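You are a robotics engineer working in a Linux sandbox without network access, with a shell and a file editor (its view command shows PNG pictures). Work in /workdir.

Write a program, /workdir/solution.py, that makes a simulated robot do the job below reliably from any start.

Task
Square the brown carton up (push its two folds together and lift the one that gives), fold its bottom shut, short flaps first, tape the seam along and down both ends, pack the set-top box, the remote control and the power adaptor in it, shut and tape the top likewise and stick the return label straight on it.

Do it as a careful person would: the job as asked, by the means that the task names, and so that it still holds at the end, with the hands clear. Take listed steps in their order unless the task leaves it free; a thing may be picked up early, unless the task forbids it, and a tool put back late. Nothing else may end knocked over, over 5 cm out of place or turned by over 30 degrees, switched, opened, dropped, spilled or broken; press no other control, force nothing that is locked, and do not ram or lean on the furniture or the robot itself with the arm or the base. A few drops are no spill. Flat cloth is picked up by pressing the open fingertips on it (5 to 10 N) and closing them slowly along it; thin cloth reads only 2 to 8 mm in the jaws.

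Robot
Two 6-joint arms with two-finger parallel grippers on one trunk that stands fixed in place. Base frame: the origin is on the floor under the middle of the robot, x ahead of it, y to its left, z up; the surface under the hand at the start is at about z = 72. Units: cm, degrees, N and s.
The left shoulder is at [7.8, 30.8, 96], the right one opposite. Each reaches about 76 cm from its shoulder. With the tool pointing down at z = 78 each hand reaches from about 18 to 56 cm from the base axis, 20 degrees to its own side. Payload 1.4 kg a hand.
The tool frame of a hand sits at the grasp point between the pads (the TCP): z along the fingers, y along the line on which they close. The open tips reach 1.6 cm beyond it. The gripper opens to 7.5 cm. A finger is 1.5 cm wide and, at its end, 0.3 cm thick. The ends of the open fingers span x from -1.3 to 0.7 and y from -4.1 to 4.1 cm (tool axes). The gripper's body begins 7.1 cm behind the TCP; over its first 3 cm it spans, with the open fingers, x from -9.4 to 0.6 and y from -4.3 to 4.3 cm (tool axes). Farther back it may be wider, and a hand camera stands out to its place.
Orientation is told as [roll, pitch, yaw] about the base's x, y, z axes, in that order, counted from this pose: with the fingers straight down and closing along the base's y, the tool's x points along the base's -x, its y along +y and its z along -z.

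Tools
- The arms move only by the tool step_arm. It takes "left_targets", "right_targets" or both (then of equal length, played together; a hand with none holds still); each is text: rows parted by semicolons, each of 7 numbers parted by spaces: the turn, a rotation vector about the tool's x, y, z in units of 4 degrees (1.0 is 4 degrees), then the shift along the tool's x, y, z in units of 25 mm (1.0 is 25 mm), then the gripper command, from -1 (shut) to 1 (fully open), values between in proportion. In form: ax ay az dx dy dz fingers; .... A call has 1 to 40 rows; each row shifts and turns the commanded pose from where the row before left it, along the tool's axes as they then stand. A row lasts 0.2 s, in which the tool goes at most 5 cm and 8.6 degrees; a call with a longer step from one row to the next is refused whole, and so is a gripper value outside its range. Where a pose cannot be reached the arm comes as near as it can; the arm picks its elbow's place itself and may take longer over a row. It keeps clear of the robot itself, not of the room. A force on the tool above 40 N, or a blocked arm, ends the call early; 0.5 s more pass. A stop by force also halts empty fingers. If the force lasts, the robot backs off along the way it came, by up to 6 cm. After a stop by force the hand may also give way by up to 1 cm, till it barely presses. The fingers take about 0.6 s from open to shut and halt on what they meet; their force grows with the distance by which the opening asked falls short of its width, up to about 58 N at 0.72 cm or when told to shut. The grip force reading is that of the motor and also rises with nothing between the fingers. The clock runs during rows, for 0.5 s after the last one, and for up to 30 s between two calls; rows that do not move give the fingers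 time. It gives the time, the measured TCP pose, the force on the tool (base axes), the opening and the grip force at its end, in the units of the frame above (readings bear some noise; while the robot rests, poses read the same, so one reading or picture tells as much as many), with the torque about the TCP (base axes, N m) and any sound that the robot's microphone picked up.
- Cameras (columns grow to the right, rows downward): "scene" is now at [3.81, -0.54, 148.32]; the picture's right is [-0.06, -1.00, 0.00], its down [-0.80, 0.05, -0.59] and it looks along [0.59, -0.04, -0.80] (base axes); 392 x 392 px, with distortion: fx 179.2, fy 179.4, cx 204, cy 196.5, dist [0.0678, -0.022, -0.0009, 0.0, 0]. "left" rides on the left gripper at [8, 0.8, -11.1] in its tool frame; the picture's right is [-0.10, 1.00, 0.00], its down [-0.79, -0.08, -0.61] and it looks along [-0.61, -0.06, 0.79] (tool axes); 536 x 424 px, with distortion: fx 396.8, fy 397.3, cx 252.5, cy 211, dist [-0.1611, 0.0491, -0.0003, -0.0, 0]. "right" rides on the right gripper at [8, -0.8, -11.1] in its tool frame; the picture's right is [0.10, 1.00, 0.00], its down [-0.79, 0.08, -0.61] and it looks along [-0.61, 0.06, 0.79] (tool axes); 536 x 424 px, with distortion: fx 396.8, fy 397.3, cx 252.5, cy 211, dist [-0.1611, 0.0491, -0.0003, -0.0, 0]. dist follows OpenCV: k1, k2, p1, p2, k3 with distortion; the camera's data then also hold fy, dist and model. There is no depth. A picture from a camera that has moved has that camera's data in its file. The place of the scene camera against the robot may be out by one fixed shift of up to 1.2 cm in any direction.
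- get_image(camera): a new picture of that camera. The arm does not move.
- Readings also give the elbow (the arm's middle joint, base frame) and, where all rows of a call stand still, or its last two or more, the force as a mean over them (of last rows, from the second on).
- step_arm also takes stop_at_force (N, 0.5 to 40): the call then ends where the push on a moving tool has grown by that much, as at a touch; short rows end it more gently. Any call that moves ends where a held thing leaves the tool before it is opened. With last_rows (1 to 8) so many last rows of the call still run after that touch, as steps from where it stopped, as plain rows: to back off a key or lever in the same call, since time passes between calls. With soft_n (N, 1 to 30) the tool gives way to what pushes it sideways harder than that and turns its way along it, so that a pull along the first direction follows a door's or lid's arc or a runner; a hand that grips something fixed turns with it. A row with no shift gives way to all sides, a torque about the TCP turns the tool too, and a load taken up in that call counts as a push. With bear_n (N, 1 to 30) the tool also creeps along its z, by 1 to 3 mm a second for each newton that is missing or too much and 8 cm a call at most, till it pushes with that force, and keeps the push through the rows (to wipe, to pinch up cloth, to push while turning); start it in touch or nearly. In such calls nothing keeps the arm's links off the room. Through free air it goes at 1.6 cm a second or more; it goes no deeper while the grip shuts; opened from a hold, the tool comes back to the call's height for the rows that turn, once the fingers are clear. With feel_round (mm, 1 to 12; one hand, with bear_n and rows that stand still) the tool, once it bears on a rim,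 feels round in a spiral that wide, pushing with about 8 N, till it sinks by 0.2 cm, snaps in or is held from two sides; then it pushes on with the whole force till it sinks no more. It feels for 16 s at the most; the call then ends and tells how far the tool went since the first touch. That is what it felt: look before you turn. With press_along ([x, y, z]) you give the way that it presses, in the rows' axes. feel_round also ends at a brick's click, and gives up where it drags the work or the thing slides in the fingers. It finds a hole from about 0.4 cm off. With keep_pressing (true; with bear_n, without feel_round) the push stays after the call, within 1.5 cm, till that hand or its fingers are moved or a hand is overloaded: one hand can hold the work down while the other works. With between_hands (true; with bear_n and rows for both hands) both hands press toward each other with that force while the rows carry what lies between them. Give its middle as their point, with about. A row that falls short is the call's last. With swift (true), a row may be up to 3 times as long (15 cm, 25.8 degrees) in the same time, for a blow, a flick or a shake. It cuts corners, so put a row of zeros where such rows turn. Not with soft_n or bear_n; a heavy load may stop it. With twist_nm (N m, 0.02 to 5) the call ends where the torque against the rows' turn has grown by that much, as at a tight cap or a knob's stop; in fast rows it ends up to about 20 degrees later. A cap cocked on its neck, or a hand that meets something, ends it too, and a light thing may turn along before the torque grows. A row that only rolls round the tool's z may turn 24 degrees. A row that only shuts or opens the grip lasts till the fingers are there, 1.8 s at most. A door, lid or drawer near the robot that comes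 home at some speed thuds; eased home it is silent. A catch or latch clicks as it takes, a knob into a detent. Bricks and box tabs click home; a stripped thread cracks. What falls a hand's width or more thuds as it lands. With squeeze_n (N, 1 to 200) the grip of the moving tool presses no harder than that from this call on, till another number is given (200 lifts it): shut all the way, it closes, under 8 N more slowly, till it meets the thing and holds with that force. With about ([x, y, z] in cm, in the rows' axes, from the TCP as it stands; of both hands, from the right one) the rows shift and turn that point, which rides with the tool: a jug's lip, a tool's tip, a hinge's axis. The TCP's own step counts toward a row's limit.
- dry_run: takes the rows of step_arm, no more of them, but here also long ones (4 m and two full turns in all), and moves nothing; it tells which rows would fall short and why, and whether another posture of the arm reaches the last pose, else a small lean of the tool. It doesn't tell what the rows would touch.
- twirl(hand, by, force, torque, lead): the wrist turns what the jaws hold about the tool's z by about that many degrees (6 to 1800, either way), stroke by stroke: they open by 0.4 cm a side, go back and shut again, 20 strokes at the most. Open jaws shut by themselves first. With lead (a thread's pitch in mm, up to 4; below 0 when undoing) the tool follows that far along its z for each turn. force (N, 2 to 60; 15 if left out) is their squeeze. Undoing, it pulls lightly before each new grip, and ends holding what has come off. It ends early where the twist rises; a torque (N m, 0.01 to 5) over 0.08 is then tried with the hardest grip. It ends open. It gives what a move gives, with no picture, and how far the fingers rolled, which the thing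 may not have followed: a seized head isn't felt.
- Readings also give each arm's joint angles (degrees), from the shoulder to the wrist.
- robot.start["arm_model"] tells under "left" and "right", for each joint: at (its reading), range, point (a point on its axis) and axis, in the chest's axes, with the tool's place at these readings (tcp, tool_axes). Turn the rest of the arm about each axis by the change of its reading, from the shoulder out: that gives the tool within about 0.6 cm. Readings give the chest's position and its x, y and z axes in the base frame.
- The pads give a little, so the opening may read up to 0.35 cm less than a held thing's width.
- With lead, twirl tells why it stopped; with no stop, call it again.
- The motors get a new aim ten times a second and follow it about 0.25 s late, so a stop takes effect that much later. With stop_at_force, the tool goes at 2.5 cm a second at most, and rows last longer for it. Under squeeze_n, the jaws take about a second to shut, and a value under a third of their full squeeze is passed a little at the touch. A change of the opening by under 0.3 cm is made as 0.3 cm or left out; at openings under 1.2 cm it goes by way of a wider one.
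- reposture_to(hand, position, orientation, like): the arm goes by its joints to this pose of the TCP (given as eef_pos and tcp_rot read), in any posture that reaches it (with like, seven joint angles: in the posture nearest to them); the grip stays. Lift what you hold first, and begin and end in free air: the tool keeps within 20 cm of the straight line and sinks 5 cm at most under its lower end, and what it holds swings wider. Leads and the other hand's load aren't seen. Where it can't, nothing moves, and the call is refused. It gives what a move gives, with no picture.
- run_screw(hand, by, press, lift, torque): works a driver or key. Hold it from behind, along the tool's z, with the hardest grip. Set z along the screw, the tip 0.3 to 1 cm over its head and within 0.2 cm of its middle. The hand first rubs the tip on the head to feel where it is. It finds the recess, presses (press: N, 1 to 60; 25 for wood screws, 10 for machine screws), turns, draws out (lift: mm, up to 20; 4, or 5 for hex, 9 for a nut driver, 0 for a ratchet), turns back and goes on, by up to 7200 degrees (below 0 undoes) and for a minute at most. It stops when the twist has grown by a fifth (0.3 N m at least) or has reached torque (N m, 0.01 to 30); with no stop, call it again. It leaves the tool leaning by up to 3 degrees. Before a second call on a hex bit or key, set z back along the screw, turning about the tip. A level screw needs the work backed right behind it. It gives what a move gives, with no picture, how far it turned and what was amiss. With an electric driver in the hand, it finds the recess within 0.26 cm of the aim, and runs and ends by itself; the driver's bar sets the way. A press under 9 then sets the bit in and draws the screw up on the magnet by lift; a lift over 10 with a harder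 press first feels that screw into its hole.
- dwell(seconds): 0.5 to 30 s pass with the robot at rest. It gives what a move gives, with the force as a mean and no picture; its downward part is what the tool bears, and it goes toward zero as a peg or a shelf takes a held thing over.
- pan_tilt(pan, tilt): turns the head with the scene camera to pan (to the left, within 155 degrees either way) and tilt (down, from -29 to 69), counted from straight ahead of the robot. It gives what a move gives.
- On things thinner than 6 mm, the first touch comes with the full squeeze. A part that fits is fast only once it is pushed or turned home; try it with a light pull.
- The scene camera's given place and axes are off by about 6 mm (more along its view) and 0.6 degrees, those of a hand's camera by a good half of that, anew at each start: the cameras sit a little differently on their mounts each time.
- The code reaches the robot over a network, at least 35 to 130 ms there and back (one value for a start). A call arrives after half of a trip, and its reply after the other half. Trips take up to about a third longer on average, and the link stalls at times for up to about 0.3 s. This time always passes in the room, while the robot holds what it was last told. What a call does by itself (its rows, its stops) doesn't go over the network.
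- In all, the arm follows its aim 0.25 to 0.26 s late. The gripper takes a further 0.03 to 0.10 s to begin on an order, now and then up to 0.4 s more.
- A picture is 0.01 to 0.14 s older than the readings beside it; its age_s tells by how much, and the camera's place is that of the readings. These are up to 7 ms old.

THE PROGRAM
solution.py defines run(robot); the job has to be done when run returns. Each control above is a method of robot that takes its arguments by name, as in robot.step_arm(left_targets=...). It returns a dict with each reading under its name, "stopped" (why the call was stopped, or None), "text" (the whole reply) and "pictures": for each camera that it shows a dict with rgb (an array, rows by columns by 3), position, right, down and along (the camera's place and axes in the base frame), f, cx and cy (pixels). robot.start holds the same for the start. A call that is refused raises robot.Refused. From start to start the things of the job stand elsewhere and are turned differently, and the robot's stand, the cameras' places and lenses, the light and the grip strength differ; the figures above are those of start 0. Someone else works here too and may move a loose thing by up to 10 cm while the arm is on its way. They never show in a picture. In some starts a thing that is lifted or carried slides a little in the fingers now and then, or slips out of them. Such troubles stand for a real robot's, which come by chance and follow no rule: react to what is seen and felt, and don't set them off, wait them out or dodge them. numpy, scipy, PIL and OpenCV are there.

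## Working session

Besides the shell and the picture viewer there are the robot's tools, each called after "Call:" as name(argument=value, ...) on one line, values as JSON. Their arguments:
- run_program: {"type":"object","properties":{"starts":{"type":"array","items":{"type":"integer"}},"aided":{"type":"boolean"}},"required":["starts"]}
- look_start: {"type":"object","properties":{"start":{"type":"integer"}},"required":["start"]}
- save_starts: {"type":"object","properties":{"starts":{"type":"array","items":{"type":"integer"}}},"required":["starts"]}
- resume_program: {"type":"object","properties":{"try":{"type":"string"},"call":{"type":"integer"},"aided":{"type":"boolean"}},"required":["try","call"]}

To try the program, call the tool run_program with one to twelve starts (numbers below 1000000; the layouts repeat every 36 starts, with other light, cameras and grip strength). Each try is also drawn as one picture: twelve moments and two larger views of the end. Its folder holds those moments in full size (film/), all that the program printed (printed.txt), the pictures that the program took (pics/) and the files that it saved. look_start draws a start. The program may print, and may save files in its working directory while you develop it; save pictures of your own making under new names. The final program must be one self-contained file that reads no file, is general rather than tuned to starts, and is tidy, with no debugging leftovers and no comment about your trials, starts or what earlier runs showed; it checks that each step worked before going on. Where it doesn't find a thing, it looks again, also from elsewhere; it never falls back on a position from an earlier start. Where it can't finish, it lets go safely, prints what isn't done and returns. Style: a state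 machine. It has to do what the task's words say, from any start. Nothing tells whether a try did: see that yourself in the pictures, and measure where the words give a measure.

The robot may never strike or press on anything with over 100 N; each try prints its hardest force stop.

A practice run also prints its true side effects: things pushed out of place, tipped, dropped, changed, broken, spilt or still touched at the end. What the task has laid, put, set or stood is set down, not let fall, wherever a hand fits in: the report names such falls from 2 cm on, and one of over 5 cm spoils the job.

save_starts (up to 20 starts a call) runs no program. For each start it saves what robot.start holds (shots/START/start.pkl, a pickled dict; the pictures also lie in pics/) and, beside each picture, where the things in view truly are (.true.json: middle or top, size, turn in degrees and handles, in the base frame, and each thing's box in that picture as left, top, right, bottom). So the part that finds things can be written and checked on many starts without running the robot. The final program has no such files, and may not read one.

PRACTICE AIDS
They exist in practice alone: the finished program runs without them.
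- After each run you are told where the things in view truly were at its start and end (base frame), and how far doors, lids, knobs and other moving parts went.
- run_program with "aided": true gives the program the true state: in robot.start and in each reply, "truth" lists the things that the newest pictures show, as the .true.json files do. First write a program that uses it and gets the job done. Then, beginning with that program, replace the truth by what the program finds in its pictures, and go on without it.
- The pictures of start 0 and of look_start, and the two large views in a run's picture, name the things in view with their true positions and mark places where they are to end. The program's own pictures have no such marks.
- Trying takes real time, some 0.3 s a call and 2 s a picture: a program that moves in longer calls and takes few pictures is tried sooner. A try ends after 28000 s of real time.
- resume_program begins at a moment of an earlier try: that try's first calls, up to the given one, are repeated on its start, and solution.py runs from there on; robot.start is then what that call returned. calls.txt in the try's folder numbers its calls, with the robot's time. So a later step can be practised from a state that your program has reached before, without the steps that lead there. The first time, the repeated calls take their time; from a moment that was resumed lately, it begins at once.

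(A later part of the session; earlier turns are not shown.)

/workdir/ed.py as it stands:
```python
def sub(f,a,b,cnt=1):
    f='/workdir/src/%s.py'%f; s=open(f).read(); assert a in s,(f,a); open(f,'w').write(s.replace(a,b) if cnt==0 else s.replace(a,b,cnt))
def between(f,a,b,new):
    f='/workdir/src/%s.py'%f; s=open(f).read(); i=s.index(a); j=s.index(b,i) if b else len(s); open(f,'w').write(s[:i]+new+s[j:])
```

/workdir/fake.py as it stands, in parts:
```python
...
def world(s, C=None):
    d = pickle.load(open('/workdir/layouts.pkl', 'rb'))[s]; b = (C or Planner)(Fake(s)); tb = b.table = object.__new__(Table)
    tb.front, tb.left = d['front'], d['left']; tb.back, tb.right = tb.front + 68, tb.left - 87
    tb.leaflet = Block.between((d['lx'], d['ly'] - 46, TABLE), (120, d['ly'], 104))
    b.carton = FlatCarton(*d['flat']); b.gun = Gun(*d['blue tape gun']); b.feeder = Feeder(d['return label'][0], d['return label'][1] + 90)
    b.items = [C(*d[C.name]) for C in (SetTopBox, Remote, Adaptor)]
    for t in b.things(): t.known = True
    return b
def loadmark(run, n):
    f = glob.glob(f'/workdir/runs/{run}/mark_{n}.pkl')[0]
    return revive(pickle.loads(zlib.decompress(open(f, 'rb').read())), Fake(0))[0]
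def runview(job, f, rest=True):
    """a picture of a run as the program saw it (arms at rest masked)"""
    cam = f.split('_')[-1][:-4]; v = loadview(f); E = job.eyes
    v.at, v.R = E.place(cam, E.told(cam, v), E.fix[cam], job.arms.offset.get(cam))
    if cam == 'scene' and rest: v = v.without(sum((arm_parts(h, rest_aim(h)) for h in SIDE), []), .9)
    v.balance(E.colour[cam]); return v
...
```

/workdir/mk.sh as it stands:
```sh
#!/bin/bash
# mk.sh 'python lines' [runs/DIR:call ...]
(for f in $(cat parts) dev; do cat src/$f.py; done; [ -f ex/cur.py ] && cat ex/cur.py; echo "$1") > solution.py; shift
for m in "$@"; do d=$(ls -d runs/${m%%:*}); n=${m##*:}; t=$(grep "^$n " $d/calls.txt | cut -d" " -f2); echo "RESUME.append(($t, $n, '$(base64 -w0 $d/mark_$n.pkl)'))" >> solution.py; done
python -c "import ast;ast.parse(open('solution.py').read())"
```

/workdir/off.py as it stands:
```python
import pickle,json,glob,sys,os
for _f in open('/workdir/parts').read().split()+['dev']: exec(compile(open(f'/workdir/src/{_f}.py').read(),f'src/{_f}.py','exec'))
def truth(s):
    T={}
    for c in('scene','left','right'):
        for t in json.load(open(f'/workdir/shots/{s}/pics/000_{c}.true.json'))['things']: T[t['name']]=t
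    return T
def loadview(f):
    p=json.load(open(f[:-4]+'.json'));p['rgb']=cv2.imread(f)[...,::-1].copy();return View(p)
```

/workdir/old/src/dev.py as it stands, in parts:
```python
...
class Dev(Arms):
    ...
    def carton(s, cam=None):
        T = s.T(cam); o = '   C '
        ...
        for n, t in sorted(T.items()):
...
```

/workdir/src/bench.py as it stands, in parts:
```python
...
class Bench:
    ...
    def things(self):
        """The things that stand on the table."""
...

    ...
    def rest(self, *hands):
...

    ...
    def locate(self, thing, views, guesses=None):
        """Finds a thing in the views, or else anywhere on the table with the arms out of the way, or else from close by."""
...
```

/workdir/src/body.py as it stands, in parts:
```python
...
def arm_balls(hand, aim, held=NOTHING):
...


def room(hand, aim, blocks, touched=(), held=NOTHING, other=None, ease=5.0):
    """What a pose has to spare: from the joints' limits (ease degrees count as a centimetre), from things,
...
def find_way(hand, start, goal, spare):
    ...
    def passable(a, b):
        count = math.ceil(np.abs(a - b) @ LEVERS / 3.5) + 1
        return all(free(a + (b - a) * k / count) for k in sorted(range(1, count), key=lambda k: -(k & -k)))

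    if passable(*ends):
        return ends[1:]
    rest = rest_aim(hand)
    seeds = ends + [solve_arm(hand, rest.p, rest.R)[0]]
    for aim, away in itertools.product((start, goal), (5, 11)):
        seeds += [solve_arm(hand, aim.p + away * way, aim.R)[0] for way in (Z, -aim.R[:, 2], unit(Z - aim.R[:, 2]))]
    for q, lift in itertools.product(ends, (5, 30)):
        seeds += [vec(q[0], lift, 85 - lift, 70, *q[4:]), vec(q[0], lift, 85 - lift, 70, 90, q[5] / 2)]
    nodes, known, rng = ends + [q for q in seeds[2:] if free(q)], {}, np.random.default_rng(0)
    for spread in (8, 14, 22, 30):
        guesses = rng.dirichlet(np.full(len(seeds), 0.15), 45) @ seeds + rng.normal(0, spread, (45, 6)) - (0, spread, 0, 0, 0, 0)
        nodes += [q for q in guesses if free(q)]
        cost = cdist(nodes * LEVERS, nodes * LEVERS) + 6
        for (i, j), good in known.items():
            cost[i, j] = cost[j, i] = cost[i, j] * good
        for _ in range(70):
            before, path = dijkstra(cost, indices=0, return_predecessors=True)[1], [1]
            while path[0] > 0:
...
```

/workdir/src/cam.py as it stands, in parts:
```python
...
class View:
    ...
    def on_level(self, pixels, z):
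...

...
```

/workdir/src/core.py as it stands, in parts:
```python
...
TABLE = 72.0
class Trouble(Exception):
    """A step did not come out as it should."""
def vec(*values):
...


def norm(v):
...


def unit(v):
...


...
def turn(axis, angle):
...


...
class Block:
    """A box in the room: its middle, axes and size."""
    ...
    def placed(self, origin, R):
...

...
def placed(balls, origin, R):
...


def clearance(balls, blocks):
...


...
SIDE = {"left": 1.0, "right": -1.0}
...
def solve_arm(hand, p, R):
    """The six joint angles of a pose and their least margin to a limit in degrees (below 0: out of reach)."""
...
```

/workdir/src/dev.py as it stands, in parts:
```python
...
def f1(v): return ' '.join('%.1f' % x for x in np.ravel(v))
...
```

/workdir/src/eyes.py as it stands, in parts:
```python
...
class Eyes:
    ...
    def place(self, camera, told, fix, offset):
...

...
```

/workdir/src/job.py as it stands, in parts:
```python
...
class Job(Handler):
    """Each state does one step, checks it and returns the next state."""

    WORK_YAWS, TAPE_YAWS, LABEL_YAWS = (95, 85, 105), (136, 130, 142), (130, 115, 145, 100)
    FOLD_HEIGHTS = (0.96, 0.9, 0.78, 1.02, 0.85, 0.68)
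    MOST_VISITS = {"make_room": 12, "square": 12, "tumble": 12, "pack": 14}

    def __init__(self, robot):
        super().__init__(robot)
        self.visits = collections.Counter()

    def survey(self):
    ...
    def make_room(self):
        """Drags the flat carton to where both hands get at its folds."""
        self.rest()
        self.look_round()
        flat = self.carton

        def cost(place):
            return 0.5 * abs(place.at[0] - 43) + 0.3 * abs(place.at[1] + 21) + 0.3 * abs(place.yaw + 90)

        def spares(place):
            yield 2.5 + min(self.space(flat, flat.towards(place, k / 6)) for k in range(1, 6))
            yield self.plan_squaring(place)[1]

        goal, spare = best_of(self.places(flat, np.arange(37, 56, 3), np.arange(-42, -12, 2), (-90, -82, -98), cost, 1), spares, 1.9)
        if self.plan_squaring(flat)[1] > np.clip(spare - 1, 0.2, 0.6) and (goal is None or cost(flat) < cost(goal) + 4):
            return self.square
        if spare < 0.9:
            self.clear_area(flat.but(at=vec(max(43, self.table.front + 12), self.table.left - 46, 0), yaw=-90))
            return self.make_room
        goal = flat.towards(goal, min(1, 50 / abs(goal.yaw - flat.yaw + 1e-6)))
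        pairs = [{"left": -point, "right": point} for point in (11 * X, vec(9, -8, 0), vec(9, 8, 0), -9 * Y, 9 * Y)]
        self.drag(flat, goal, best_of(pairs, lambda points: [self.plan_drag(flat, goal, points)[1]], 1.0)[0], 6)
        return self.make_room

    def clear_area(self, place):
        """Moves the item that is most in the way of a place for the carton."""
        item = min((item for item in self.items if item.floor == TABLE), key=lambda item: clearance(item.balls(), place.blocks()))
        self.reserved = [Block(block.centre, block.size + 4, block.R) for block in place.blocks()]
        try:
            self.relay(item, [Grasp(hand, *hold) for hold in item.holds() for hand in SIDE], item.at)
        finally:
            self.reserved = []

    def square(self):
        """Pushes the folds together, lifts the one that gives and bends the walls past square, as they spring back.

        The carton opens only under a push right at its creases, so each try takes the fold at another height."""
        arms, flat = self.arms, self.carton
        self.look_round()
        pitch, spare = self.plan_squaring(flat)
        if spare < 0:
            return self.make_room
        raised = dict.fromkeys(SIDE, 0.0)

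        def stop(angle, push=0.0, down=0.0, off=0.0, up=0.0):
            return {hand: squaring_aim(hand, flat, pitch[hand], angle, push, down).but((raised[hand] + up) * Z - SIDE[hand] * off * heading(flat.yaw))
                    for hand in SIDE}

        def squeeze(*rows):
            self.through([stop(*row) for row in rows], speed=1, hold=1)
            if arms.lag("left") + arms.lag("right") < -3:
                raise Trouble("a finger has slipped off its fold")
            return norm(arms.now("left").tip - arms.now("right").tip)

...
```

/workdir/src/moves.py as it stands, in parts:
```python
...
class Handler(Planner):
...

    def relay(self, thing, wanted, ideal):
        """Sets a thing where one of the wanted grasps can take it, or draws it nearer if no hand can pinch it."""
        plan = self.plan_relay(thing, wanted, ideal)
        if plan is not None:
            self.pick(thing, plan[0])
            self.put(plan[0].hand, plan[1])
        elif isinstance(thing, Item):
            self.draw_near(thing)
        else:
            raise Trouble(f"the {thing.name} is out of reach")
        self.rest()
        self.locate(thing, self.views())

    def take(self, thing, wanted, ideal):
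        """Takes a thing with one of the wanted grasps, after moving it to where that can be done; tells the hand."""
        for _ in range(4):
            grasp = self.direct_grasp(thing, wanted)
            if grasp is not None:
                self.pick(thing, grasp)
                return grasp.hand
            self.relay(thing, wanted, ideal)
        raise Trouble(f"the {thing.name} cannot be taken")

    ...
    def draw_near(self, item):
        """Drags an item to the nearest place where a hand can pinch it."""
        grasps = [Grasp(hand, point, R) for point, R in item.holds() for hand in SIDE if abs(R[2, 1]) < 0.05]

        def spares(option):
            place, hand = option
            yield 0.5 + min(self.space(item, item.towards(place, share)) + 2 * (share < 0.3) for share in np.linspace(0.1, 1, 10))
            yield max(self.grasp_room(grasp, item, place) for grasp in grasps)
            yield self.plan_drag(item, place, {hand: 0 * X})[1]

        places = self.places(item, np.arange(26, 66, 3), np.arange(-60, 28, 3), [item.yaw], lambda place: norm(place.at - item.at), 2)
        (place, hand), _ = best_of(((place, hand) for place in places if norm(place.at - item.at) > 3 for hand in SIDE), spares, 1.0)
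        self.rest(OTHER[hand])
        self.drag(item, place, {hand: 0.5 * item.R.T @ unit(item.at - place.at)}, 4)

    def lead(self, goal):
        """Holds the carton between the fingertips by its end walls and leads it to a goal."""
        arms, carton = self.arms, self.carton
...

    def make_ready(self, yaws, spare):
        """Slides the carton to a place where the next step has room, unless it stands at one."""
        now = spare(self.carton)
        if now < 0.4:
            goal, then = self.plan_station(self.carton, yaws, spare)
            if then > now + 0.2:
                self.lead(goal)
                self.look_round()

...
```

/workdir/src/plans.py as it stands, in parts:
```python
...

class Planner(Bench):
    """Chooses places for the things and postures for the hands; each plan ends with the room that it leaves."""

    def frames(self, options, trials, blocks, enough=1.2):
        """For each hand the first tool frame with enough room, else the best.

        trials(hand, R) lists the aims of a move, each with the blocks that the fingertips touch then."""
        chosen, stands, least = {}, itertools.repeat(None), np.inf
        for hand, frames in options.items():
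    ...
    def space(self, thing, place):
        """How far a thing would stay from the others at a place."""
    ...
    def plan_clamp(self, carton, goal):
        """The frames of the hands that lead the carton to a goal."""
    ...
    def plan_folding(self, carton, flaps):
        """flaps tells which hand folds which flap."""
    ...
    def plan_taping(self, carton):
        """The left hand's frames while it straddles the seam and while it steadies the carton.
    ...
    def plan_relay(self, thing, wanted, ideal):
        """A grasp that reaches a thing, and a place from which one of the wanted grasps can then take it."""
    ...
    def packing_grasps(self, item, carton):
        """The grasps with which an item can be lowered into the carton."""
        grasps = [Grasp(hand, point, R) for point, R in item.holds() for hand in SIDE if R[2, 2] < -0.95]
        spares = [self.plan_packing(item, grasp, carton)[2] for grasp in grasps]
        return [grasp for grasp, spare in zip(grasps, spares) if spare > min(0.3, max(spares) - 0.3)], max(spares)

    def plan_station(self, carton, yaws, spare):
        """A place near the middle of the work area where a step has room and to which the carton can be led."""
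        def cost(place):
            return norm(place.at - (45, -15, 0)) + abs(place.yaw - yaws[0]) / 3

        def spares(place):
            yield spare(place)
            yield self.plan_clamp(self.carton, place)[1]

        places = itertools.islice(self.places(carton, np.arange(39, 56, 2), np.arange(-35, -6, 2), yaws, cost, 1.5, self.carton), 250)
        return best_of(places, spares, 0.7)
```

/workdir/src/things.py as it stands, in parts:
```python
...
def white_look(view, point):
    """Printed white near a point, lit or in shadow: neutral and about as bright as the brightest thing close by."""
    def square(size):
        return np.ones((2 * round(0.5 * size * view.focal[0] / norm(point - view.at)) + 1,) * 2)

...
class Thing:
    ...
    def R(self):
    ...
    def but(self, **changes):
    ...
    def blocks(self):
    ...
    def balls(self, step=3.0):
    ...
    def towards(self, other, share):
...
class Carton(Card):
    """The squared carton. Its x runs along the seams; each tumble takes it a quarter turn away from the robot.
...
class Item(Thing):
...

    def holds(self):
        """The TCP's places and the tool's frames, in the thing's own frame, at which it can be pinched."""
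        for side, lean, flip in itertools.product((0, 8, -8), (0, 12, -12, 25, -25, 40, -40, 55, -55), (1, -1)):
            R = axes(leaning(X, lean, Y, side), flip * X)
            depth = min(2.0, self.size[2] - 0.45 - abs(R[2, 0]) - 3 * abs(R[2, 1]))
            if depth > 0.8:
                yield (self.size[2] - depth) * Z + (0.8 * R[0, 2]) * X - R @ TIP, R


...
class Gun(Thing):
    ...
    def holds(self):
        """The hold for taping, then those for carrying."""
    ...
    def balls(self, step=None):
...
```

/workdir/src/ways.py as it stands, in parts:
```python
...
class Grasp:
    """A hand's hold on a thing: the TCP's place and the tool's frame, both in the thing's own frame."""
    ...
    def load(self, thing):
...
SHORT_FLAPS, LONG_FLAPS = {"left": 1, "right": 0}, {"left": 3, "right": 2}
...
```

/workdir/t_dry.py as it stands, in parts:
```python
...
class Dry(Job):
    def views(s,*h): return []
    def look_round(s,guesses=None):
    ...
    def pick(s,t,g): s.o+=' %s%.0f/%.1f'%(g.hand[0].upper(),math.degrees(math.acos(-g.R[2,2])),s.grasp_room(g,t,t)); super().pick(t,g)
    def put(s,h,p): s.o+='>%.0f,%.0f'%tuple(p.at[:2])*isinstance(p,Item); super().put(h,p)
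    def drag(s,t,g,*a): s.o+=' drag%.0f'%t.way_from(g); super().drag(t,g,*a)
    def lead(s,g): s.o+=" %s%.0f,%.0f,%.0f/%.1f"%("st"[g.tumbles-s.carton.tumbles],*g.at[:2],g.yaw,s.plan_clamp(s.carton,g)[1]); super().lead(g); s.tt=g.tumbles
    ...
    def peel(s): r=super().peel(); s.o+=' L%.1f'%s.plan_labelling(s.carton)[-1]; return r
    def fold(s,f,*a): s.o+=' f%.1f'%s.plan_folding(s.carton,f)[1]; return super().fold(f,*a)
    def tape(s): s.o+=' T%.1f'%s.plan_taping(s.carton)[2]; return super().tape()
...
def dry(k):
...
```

View /workdir/v/a.png

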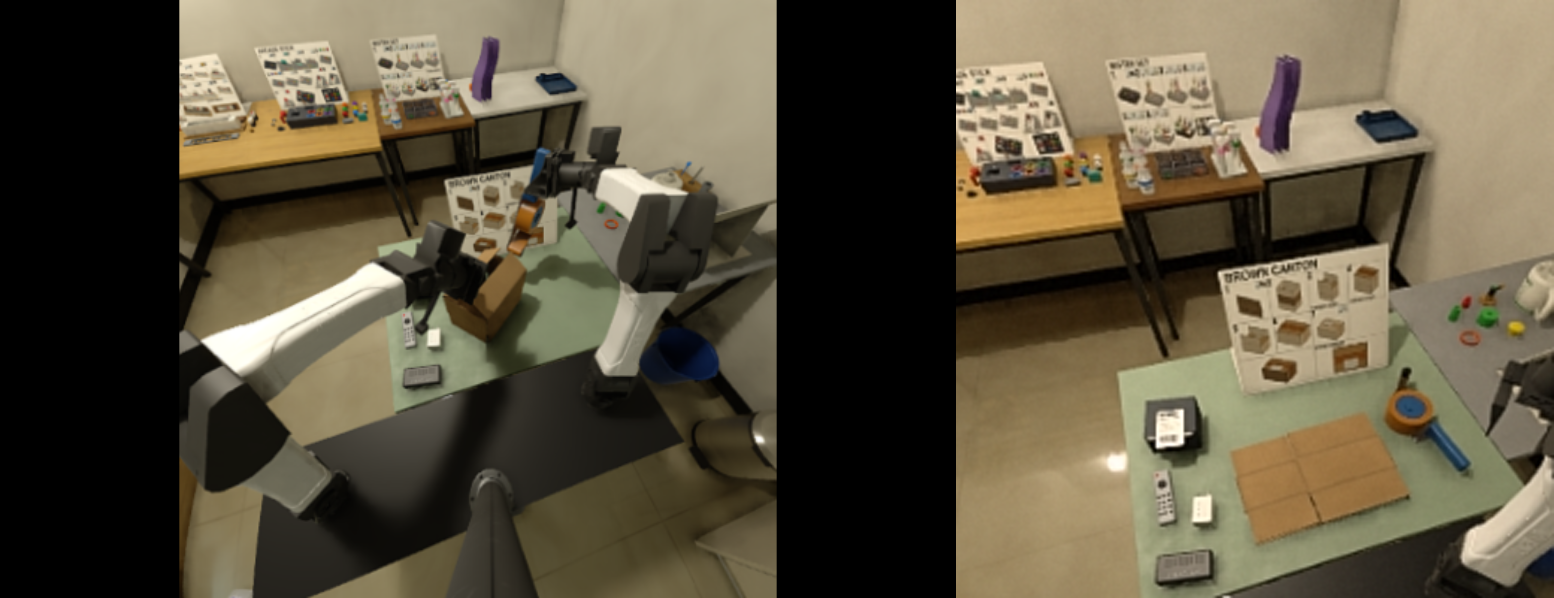

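```bash
cd /workdir; cat > /tmp/g.py <<'E'
from fake import *
f='runs/115_start2/pics/048_scene.png'; p=json.load(open(f[:-4]+'.json')); j=loadmark('115_start2',62); v=runview(j,f)
K=np.array([[p['f'],0,p['cx']],[0,p.get('fy',p['f']),p['cy']],[0,0,1]])
P=np.array([(1243,394),(1388,367),(1218,270),(1387,244)],float); P=(P-(956,0)+.5)/2.3-.5+(60,0)
P=cv2.undistortPoints(P[:,None],K,np.array(p['dist']),P=K)[:,0]
B=v.on_level(P[:2],72); print(B)
w=norm(B[0]-B[1])
for z in range(88,108,3):
    T=v.on_level(P[2:],z); print(z,f1(T[0]),'|',f1(T[1]),'w %.1f/%.1f'%(norm(T[0]-T[1]),w),'lean %.0f'%np.degrees(np.arctan2(T[:,0].mean()-B[:,0].mean(),z-72)))
L=j.table.leaflet; print(L.centre-L.size/2,L.centre+L.size/2)
E
python - < /tmp/g.py; sed -n 94,146p src/core.py; grep -n leaflet src/*.py | cut -c1-170
```

```text
[[ 68.03 -11.64  72.  ]
 [ 64.9  -53.54  72.  ]]
88 98.7 -14.3 88.0 | 95.7 -63.8 88.0 w 49.5/42.0 lean 63
91 93.9 -13.7 91.0 | 91.1 -60.7 91.0 w 47.1/42.0 lean 54
94 89.2 -13.1 94.0 | 86.5 -57.7 94.0 w 44.7/42.0 lean 44
97 84.4 -12.5 97.0 | 81.9 -54.7 97.0 w 42.2/42.0 lean 34
100 79.6 -11.9 100.0 | 77.3 -51.7 100.0 w 39.8/42.0 lean 23
103 74.9 -11.3 103.0 | 72.6 -48.6 103.0 w 37.4/42.0 lean 13
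106 70.1 -10.8 106.0 | 68.0 -45.6 106.0 w 34.9/42.0 lean 4
[ 65.5 -58.8  72. ] [120.  -11.6 104. ]
class Block:
    """A box in the room: its middle, axes and size."""

    CORNERS = np.array(list(itertools.product((-0.5, 0.5), repeat=3)))
    FACES = [(0, 1, 3, 2), (4, 5, 7, 6), (0, 1, 5, 4), (2, 3, 7, 6), (0, 2, 6, 4), (1, 3, 7, 5)]

    def __init__(self, centre, size, R=np.eye(3)):
        self.centre, self.size, self.R = np.asarray(centre, float), np.asarray(size, float), R
        self.planes = np.column_stack([R.T, -R.T @ self.centre])

    @classmethod
    def between(cls, low, high):
        return cls(np.add(low, high) / 2, np.subtract(high, low))

    @property
    def yaw(self):
        return bearing(self.R[:, 0])

    def placed(self, origin, R):
        return Block(origin + R @ self.centre, self.size, R @ self.R)

    def faces(self):
        return (self.centre + (self.CORNERS * self.size) @ self.R.T)[self.FACES, :]

    def balls(self, step=2.0):
        """Points on the faces, as balls of no radius."""
        grid = np.array(list(itertools.product(*[np.linspace(-0.5, 0.5, max(2, round(s / step) + 1)) for s in self.size])))
        points = self.centre + (grid[np.abs(grid).max(1) > 0.499] * self.size) @ self.R.T
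        return np.c_[points, np.zeros(len(points))]


def gaps(balls, blocks):
    """How far each ball (x, y, z, radius) lies outside each block."""
    x, y, z = (np.abs(np.array([block.planes for block in blocks]) @ np.vstack([balls[:, :3].T, np.ones(len(balls))]))
               - np.array([block.size for block in blocks])[..., None] / 2).transpose(1, 0, 2)
    inside = np.maximum(np.maximum(x, y), z)
    return np.where(inside < 0, inside, np.sqrt(np.maximum(x, 0) ** 2 + np.maximum(y, 0) ** 2 + np.maximum(z, 0) ** 2)) - balls[:, 3]


def placed(balls, origin, R):
    moved = balls.copy()
    moved[:, :3] = origin + balls[:, :3] @ R.T
    return moved


def clearance(balls, blocks):
    return float(gaps(balls, blocks).min()) if len(blocks) else 99.0


def apart(a, b):
    return float((cdist(a[:, :3], b[:, :3]) - a[:, 3:] - b[:, 3]).min())


src/bench.py:25:        return [self.table.leaflet] + [block for thing in self.things() if thing.known and thing not in but for block in thing.blocks()]
src/bench.py:44:        blocks = [block for other in known if other is not self.carton for block in other.blocks()] + [self.table.leaflet] * (thing.name != "carton")
src/things.py:277:    """The edges of the table and the leaflet that stands at its back."""
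src/things.py:288:        self.leaflet = Block.between((foot[:, 0].min() - 0.5, foot[:, 1].min() - 1, TABLE), (120, foot[:, 1].max() + 1, 104))
```

```bash
cd /workdir; cat > /tmp/e.py <<'E'
from ed import *
sub('things','"""The edges of the table and the leaflet that stands at its back."""','"""The edges of the table and the leaflet that leans at its back."""')
sub('things','''        self.leaflet = Block.between((foot[:, 0].min() - 0.5, foot[:, 1].min() - 1, TABLE), (120, foot[:, 1].max() + 1, 104))
''','''        board = Block.between((0, foot[:, 1].min() - 1, 0), (24, foot[:, 1].max() + 1, 32))
        self.leaflet = board.placed(vec(foot[:, 0].min() - 0.5, 0, TABLE), turn(Y, 28))
''')
between('job','    def clear_area(self, place):','    def square(','')
between('moves','    def make_ready(','    def fold(','''    def clear_area(self, place):
        """Moves an item that is in the way of a place for the carton; tells whether there was one that could be moved."""
        self.reserved = [Block(block.centre, block.size + 4, block.R) for block in place.blocks()]
        try:
            for item in self.items:
                if item.floor == TABLE and clearance(item.balls(), place.blocks()) < 1.8:
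                    for hands in (["right"], SIDE):
                        plan = self.plan_relay(item, [Grasp(hand, *hold) for hold in item.holds(25) for hand in hands], item.at)
                        if plan is not None:
                            self.move_over(item, *plan)
                            return True
            return False
        finally:
            self.reserved = []

    def make_ready(self, yaws, spare):
        """Slides the carton to a place where the next step has room, unless it stands at one."""
        now = spare(self.carton)
        while now < 0.4:
            goal, then = self.plan_station(self.carton, yaws, spare)
            if then < 0.45 and self.clear_area(self.carton.but(at=STATION - 2 * Y, yaw=yaws[0])):
                now = spare(self.carton)
                continue
            if then > now + 0.2:
                self.lead(goal)
                self.look_round()
            return

''')
between('moves','    def relay(self','    def take(','''    def move_over(self, thing, grasp, place):
        self.pick(thing, grasp)
        self.put(grasp.hand, place)
        self.rest()
        self.locate(thing, self.views())

    def relay(self, thing, wanted, ideal):
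        """Sets a thing where one of the wanted grasps can take it, or draws it nearer if no hand can pinch it."""
        plan = self.plan_relay(thing, wanted, ideal)
        if plan is not None:
            self.move_over(thing, *plan)
        elif isinstance(thing, Item):
            self.draw_near(thing)
        else:
            raise Trouble(f"the {thing.name} is out of reach")

''')
sub('moves','''        self.drag(item, place, {hand: 0.5 * item.R.T @ unit(item.at - place.at)}, 4)
''','''        self.drag(item, place, {hand: 0.5 * item.R.T @ unit(item.at - place.at)}, 4)
        self.rest()
        self.locate(item, self.views())
''')
sub('things','''    def holds(self):
        """The TCP's places and the tool's frames, in the thing's own frame, at which it can be pinched."""
        for side, lean, flip in itertools.product((0, 8, -8), (0, 12, -12, 25, -25, 40, -40, 55, -55), (1, -1)):''','''    def holds(self, most_lean=55):
        """The TCP's places and the tool's frames, in the thing's own frame, at which it can be pinched."""
        for side, lean, flip in itertools.product((0, 8, -8), (0, 12, -12, 25, -25, 40, -40, 55, -55), (1, -1)):''')
sub('things','            if depth > 0.8:','            if depth > 0.8 and abs(lean) <= most_lean:')
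sub('moves','item.holds(25)','item.holds(12)')
sub('plans','''        grasps = [Grasp(hand, point, R) for point, R in item.holds() for hand in SIDE if R[2, 2] < -0.95]''','''        grasps = [Grasp(hand, *hold) for hold in item.holds(12) for hand in SIDE]''')
sub('plans','norm(place.at - (45, -15, 0))','norm(place.at - STATION)')
sub('plans','''class Planner(Bench):''','''STATION = vec(45, -15, 0)


class Planner(Bench):''')
sub('job','''        if spare < 0.9:
            self.clear_area(flat.but(at=vec(max(43, self.table.front + 12), self.table.left - 46, 0), yaw=-90))
            return self.make_room
''','''        if spare < 0.9 and self.clear_area(flat.but(at=vec(max(43, self.table.front + 12), self.table.left - 46, 0), yaw=-90)):
            return self.make_room
        if goal is None:
            raise Trouble("there is no room to square the carton up")
''')
E
python - < /tmp/e.py; sed -i "s/    tb.leaflet = .*/    tb.leaflet = Block.between((0, d['ly'] - 46, 0), (24, d['ly'], 32)).placed(vec(d['lx'], 0, TABLE), turn(Y, 28))/" fake.py; ./mk.sh ""; (python t_dry.py 2 35 21 25 32 > /tmp/d0.txt 2>&1 &); python t_dry.py 22 17 13 26 > /tmp/d1.txt 2>&1; sleep 45; cat /tmp/d0.txt /tmp/d1.txt | cut -c1-350
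```

```text
2  R20/2.5| drag10||| t43,-15,95/0.7|| R20/2.5| f0.9| s45,-15,130/1.2 f1.1| T0.9 R15/1.6|| t45,-15,95/1.2| t45,-15,95/1.3|| R0/1.7 P0.6| L0/1.8>26,2 R8/1.9 P0.9| R12/1.5 P0.4|| f0.9| s45,-15,136/1.1 f0.8| T1.3 R15/1.6|| L1.3||| R20/2.5| 17s 824s
35  R38/2.5| drag6||| t45,-23,85/0.4|| R38/2.5| f0.3| s45,-25,130/-5.3 TROUBLE fold_long the carton is out of reach 53s 178s
21  R38/2.5| drag19||| s45,-17,85/2.1 t45,-19,85/1.0|| R38/1.5| f0.7| s47,-21,130/0.5 f0.7| T1.1 R15/1.3|| t49,-17,95/0.5| t45,-17,95/1.3|| drag4 R55/0.4>42,-38 TROUBLE pack no free way for the right arm 84s 430s
25  R38/2.5| drag13||| t45,-15,85/1.2|| R38/2.5| f0.8| s45,-15,130/1.2 f1.1| T0.9 R15/1.3|| t49,-15,95/1.2| t45,-15,95/1.3|| L25/1.2>39,6 R0/1.1 P0.6| L0/1.4>39,4 R0/1.4 P0.7| drag27 R8/0.8>39,8 R12/1.4 P0.4|| f0.9| s45,-15,136/1.1 f0.8| T1.3 R15/1.3|| L1.3||| R20/2.5| 17s 898s
32  R20/2.5| drag11||| t45,-15,85/0.8|| R20/2.5| f0.8| s45,-15,130/1.2 f1.1| T0.9 R15/1.5|| t45,-15,95/1.2| t45,-15,95/1.3|| L25/2.5>29,2 R0/2.5 P0.6| L40/0.4>29,4 R0/2.4 P0.7| drag12 L12/0.5>32,4 R12/1.7 P0.4|| f0.9| s43,-17,130/1.2 f1.0| T0.9 R15/1.5|| L1.0| ~2.0 ~1.6|| R20/2.5| 20s 885s

22  R38/2.5| drag18||| t39,-25,85/0.9|| R38/1.4| f0.7| R8/1.4>56,-36 L12/0.4>50,6 s45,-15,130/1.2 f1.1| T0.9 R15/1.5|| t45,-15,95/1.2| t45,-15,95/1.2|| R8/1.4>29,-16 R14/2.0 P0.8| R0/1.6 P0.7| L12/0.5>35,6 R12/1.4 P0.4|| f0.9| s45,-15,136/1.1 f0.8| T1.3 R15/1.5|| L1.2| ~2.0|| R38/2.1| 107s 911s
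17  R38/2.5| drag14||| t39,-25,85/1.2|| R38/2.5| f0.7| s47,-21,130/0.5 f0.7| T1.1 R15/1.3|| t41,-27,85/0.5| t39,-23,95/1.3|| drag4 R0/1.5 P0.6| R0/2.5 P0.7| R14/1.8 P0.4|| f0.9| s45,-15,136/1.1 f0.8| T1.3 R15/1.3|| L1.2| ~2.0|| R38/1.9| 62s 828s
13  R20/2.5| drag19||| t43,-15,95/0.7|| R20/2.5| f0.9| s45,-17,130/1.2 f1.0| T1.0 R15/1.6|| t45,-15,95/1.2| t43,-15,95/0.9|| R0/0.5 P0.6| L0/0.4>29,4 R0/2.2 P0.7| drag3 L40/1.4>32,4 R12/2.5 P0.4|| f0.9| s45,-15,136/1.1 f0.8| T1.3 R15/1.6|| L1.3| ~2.0|| R20/2.5| 13s 856s
26  R38/2.4| drag10||| t49,-11,85/0.6|| R30/0.4| f0.7| s49,-19,130/0.5 f0.7| T0.9 R15/2.2|| t53,-9,85/0.5| t49,-15,95/1.2|| L40/0.4>42,4 R12/2.0 P0.5| L40/2.5>42,4 R12/2.0 P0.3| L0/2.5>42,10 R14/1.5 P0.4|| f0.9| s49,-13,136/0.5 f0.9| T0.9 R15/2.2|| L1.3| ~2.0|| R38/2.5| 153s 880s
```

```bash
cd /workdir; sed -i 's/yaws, cost, 1.5, self.carton), 250)/yaws, cost, 0.8, self.carton), 250)/' src/plans.py; cat > /tmp/g.py <<'E'
from t_dry import *
import t_dry, traceback
b=dry(21); goals,blocks=b.dbg; a=b.arms
print([ (t.name,f1(t.at[:2]),round(t.yaw)) for t in b.things()], list(b.held), 'front',b.table.front,b.table.left)
h='right'; other=a.balls('left'); held=a.load[h].balls
for nm,aim in (('start',a.aim[h]),('goal',goals[h])):
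    print(nm,f1(aim.p),f1(aim.R[:,2]),f1(solve_arm(h,aim.p,aim.R)[0]),'room %.1f'%room(h,aim,blocks,held=held,other=other,ease=1.5),[round(clearance(arm_balls(h,aim,held),[k]),1) for k in blocks])
E
(python t_dry.py 35 > /tmp/d0.txt &) ; python - < /tmp/g.py; cat /tmp/d0.txt
```

```text
21  R38/2.5| drag19||| s45,-17,85/2.1 t45,-19,85/1.0|| R38/1.5| f0.7| s47,-21,130/0.5 f0.7| T1.1 R15/1.3|| t49,-17,95/0.5| t45,-17,95/1.3|| drag4 R55/0.4>42,-38 TROUBLE pack no free way for the right arm 75s 430s
[('carton', '45.0 -17.0', 95), ('tape gun', '44.9 -64.0', 15), ('label feeder', '65.2 0.2', -3), ('remote control', '44.2 10.3', -160), ('power adaptor', '57.4 0.1', -74)] ['right'] front 34.39999999999999 15.399999999999999
start 40.2 0.2 81.3 0.8 -0.2 -0.6 54.8 36.5 107.7 5.9 138.8 42.9 room 1.9 [7.0, 63.0, 31.9, 2.2, 54.2, 51.3, 58.2, 15.6, 5.9, 8.5]
goal 41.1 -37.9 81.3 0.8 -0.1 -0.6 -14.2 13.8 155.5 -44.1 83.0 -14.7 room 2.5 [7.0, 37.5, 29.8, 2.8, 24.1, 15.5, 21.7, 33.0, 40.1, 31.8]
35  R38/2.5| drag6||| t45,-23,85/0.4|| R38/2.5| f0.3| s45,-25,130/-5.3 TROUBLE fold_long the carton is out of reach 40s 178s
```

```bash
cd /workdir; cat > /tmp/g.py <<'E'
from fake import *
b=world(35); b.gun.at=vec(45,-66,0); b.gun.yaw=10
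c=b.carton=Carton(vec(45,-23,0),85).but(tumbles=1,known=True,flaps=vec(88,88,0,0))
print(b.table.front)
for g in ((45,-23,136),(45,-23,130),(45,-25,130),(47,-25,130),(47,-23,136),(45,-21,136)):
    G=c.but(at=vec(*g[:2],0),yaw=g[2]); M=c.towards(G,.5)
    print(g,'space %.1f tape %.1f fold %.1f direct %.1f legs %.1f %.1f'%(b.space(c,G),b.plan_taping(G)[2],b.plan_folding(G,LONG_FLAPS)[1],b.plan_clamp(c,G)[1],b.plan_clamp(c,M)[1],b.plan_clamp(M,G)[1]))
E
python - < /tmp/g.py
```

```text
34.39999999999999
(45, -23, 136) space 1.4 tape 1.4 fold 1.0 direct -7.1 legs 0.5 -7.1
(45, -23, 130) space 0.7 tape 1.3 fold 1.0 direct -0.2 legs 0.5 -0.2
(45, -25, 130) space 2.6 tape 1.4 fold 1.0 direct -5.3 legs 0.8 -5.3
(47, -25, 130) space 2.0 tape 1.4 fold 0.9 direct -6.4 legs 0.8 -6.4
(47, -23, 136) space 0.7 tape 1.6 fold 1.0 direct -7.2 legs 0.5 -7.2
(45, -21, 136) space -0.0 tape 1.3 fold 0.9 direct -6.6 legs 0.5 -6.6
```

```bash
cd /workdir; cat > /tmp/e.py <<'E'
from ed import *
sub('job','(136, 130, 142)','(136, 130, 142, 124)')
between('body','    for aim, away in itertools.product((start, goal), (5, 11)):','    for q, lift in','''    for aim in (start, goal):
        ways = [away * way for away in (5, 11) for way in (Z, -aim.R[:, 2], unit(Z - aim.R[:, 2]))] + [20 * Z, 28 * Z]
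        seeds += [solve_arm(hand, aim.p + way, aim.R)[0] for way in ways]
''')
sub('body','for spread in (8, 14, 22, 30):','for spread in (8, 14, 22, 30, 12, 40):')
E
python - < /tmp/e.py; ./mk.sh ""; (python t_dry.py 35 8 20 > /tmp/d0.txt 2>&1 &); python t_dry.py 21 22 34 > /tmp/d1.txt 2>&1; sleep 20; cat /tmp/d0.txt /tmp/d1.txt | cut -c1-350
```

```text
35  R38/2.5| drag6||| t45,-23,85/0.4|| R38/2.5| f0.3| s45,-25,124/0.5 f0.2| T0.9 R15/1.2|| t49,-23,95/0.5| t45,-23,95/0.8|| R55/0.5>45,-44 R0/2.5 P0.6| L0/2.5>39,2 R0/2.5 P0.7| L55/1.7>39,2 R12/1.3 P0.4|| f0.6| s45,-15,136/1.1 f0.8| T1.3 R15/1.2|| L0.9| ~2.0|| R38/2.2| 84s 882s
8  R30/2.5| drag8||| t39,-21,85/1.2|| R30/1.8| f0.9| s43,-23,124/0.8 f0.7| T0.8 R15/1.5|| t45,-21,95/0.7| t43,-21,95/1.3|| R0/1.8 P0.6| L0/1.1>35,2 R0/2.5 P0.7| drag4 L0/0.6>38,2 R14/2.1 P0.4|| f0.7| s45,-15,136/1.1 f0.8| T1.3 R15/1.5|| L1.2| ~2.0|| R20/2.5| 34s 863s
20  R38/2.5| drag9||| t45,-19,85/1.1|| R38/1.5| f0.7| s47,-21,130/0.5 f0.7| T1.1 R15/1.3|| t49,-21,95/0.5| t45,-17,95/1.3|| drag6 L55/0.5>39,4 R0/1.1 P0.6| L12/0.3>39,2 R8/1.3 P0.9| L40/0.4>39,4 R14/2.2 P0.4|| f0.9| s45,-15,136/1.1 f0.8| T1.3 R15/1.3|| L1.3| ~2.0|| R30/2.5| 85s 895s
21  R38/2.5| drag19||| s45,-17,85/2.1 t45,-19,85/1.0|| R38/1.5| f0.7| s47,-21,130/0.5 f0.7| T1.1 R15/1.3|| t49,-17,95/0.5| t45,-17,95/1.3|| drag4 R55/0.4>42,-38 R0/2.2 P0.6| L0/2.5>39,2 R0/1.4 P0.7| L40/0.3>39,6 R12/1.7 P0.4|| f0.9| s45,-15,136/1.1 f0.8| T1.3 R15/1.3|| L1.3| ~2.0|| R20/2.5| 107s 907s
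22  R38/2.5| drag18||| t39,-23,85/1.2|| R38/1.4| f0.7| s43,-27,124/0.5 f0.7| T1.0 R15/1.5|| t39,-27,95/0.5| t39,-23,85/1.9|| drag4 R0/1.0 P0.6| R0/2.5 P0.7| L25/0.6>38,4 R12/2.5 P0.4|| f0.9| s45,-15,136/1.1 f0.8| T1.3 R15/1.5|| L1.2| ~2.0|| R38/2.1| 80s 852s
34  R38/2.5| drag12||| t43,-15,95/0.7|| R38/2.0| f0.9| s45,-15,130/1.2 f1.1| T0.9 R15/1.9|| t45,-15,95/1.2| t45,-15,95/1.3|| R0/1.3 P0.6| L0/2.5>35,4 R0/1.1 P0.7| L12/0.5>38,4 R14/2.0 P0.4|| f0.9| s45,-15,136/1.1 f0.8| T1.0 R15/1.9|| L1.3||| R20/2.5| 12s 847s
```

```bash
cd /workdir; ./mk.sh "MOST_TROUBLES=3"
```

```text
(no output)
```

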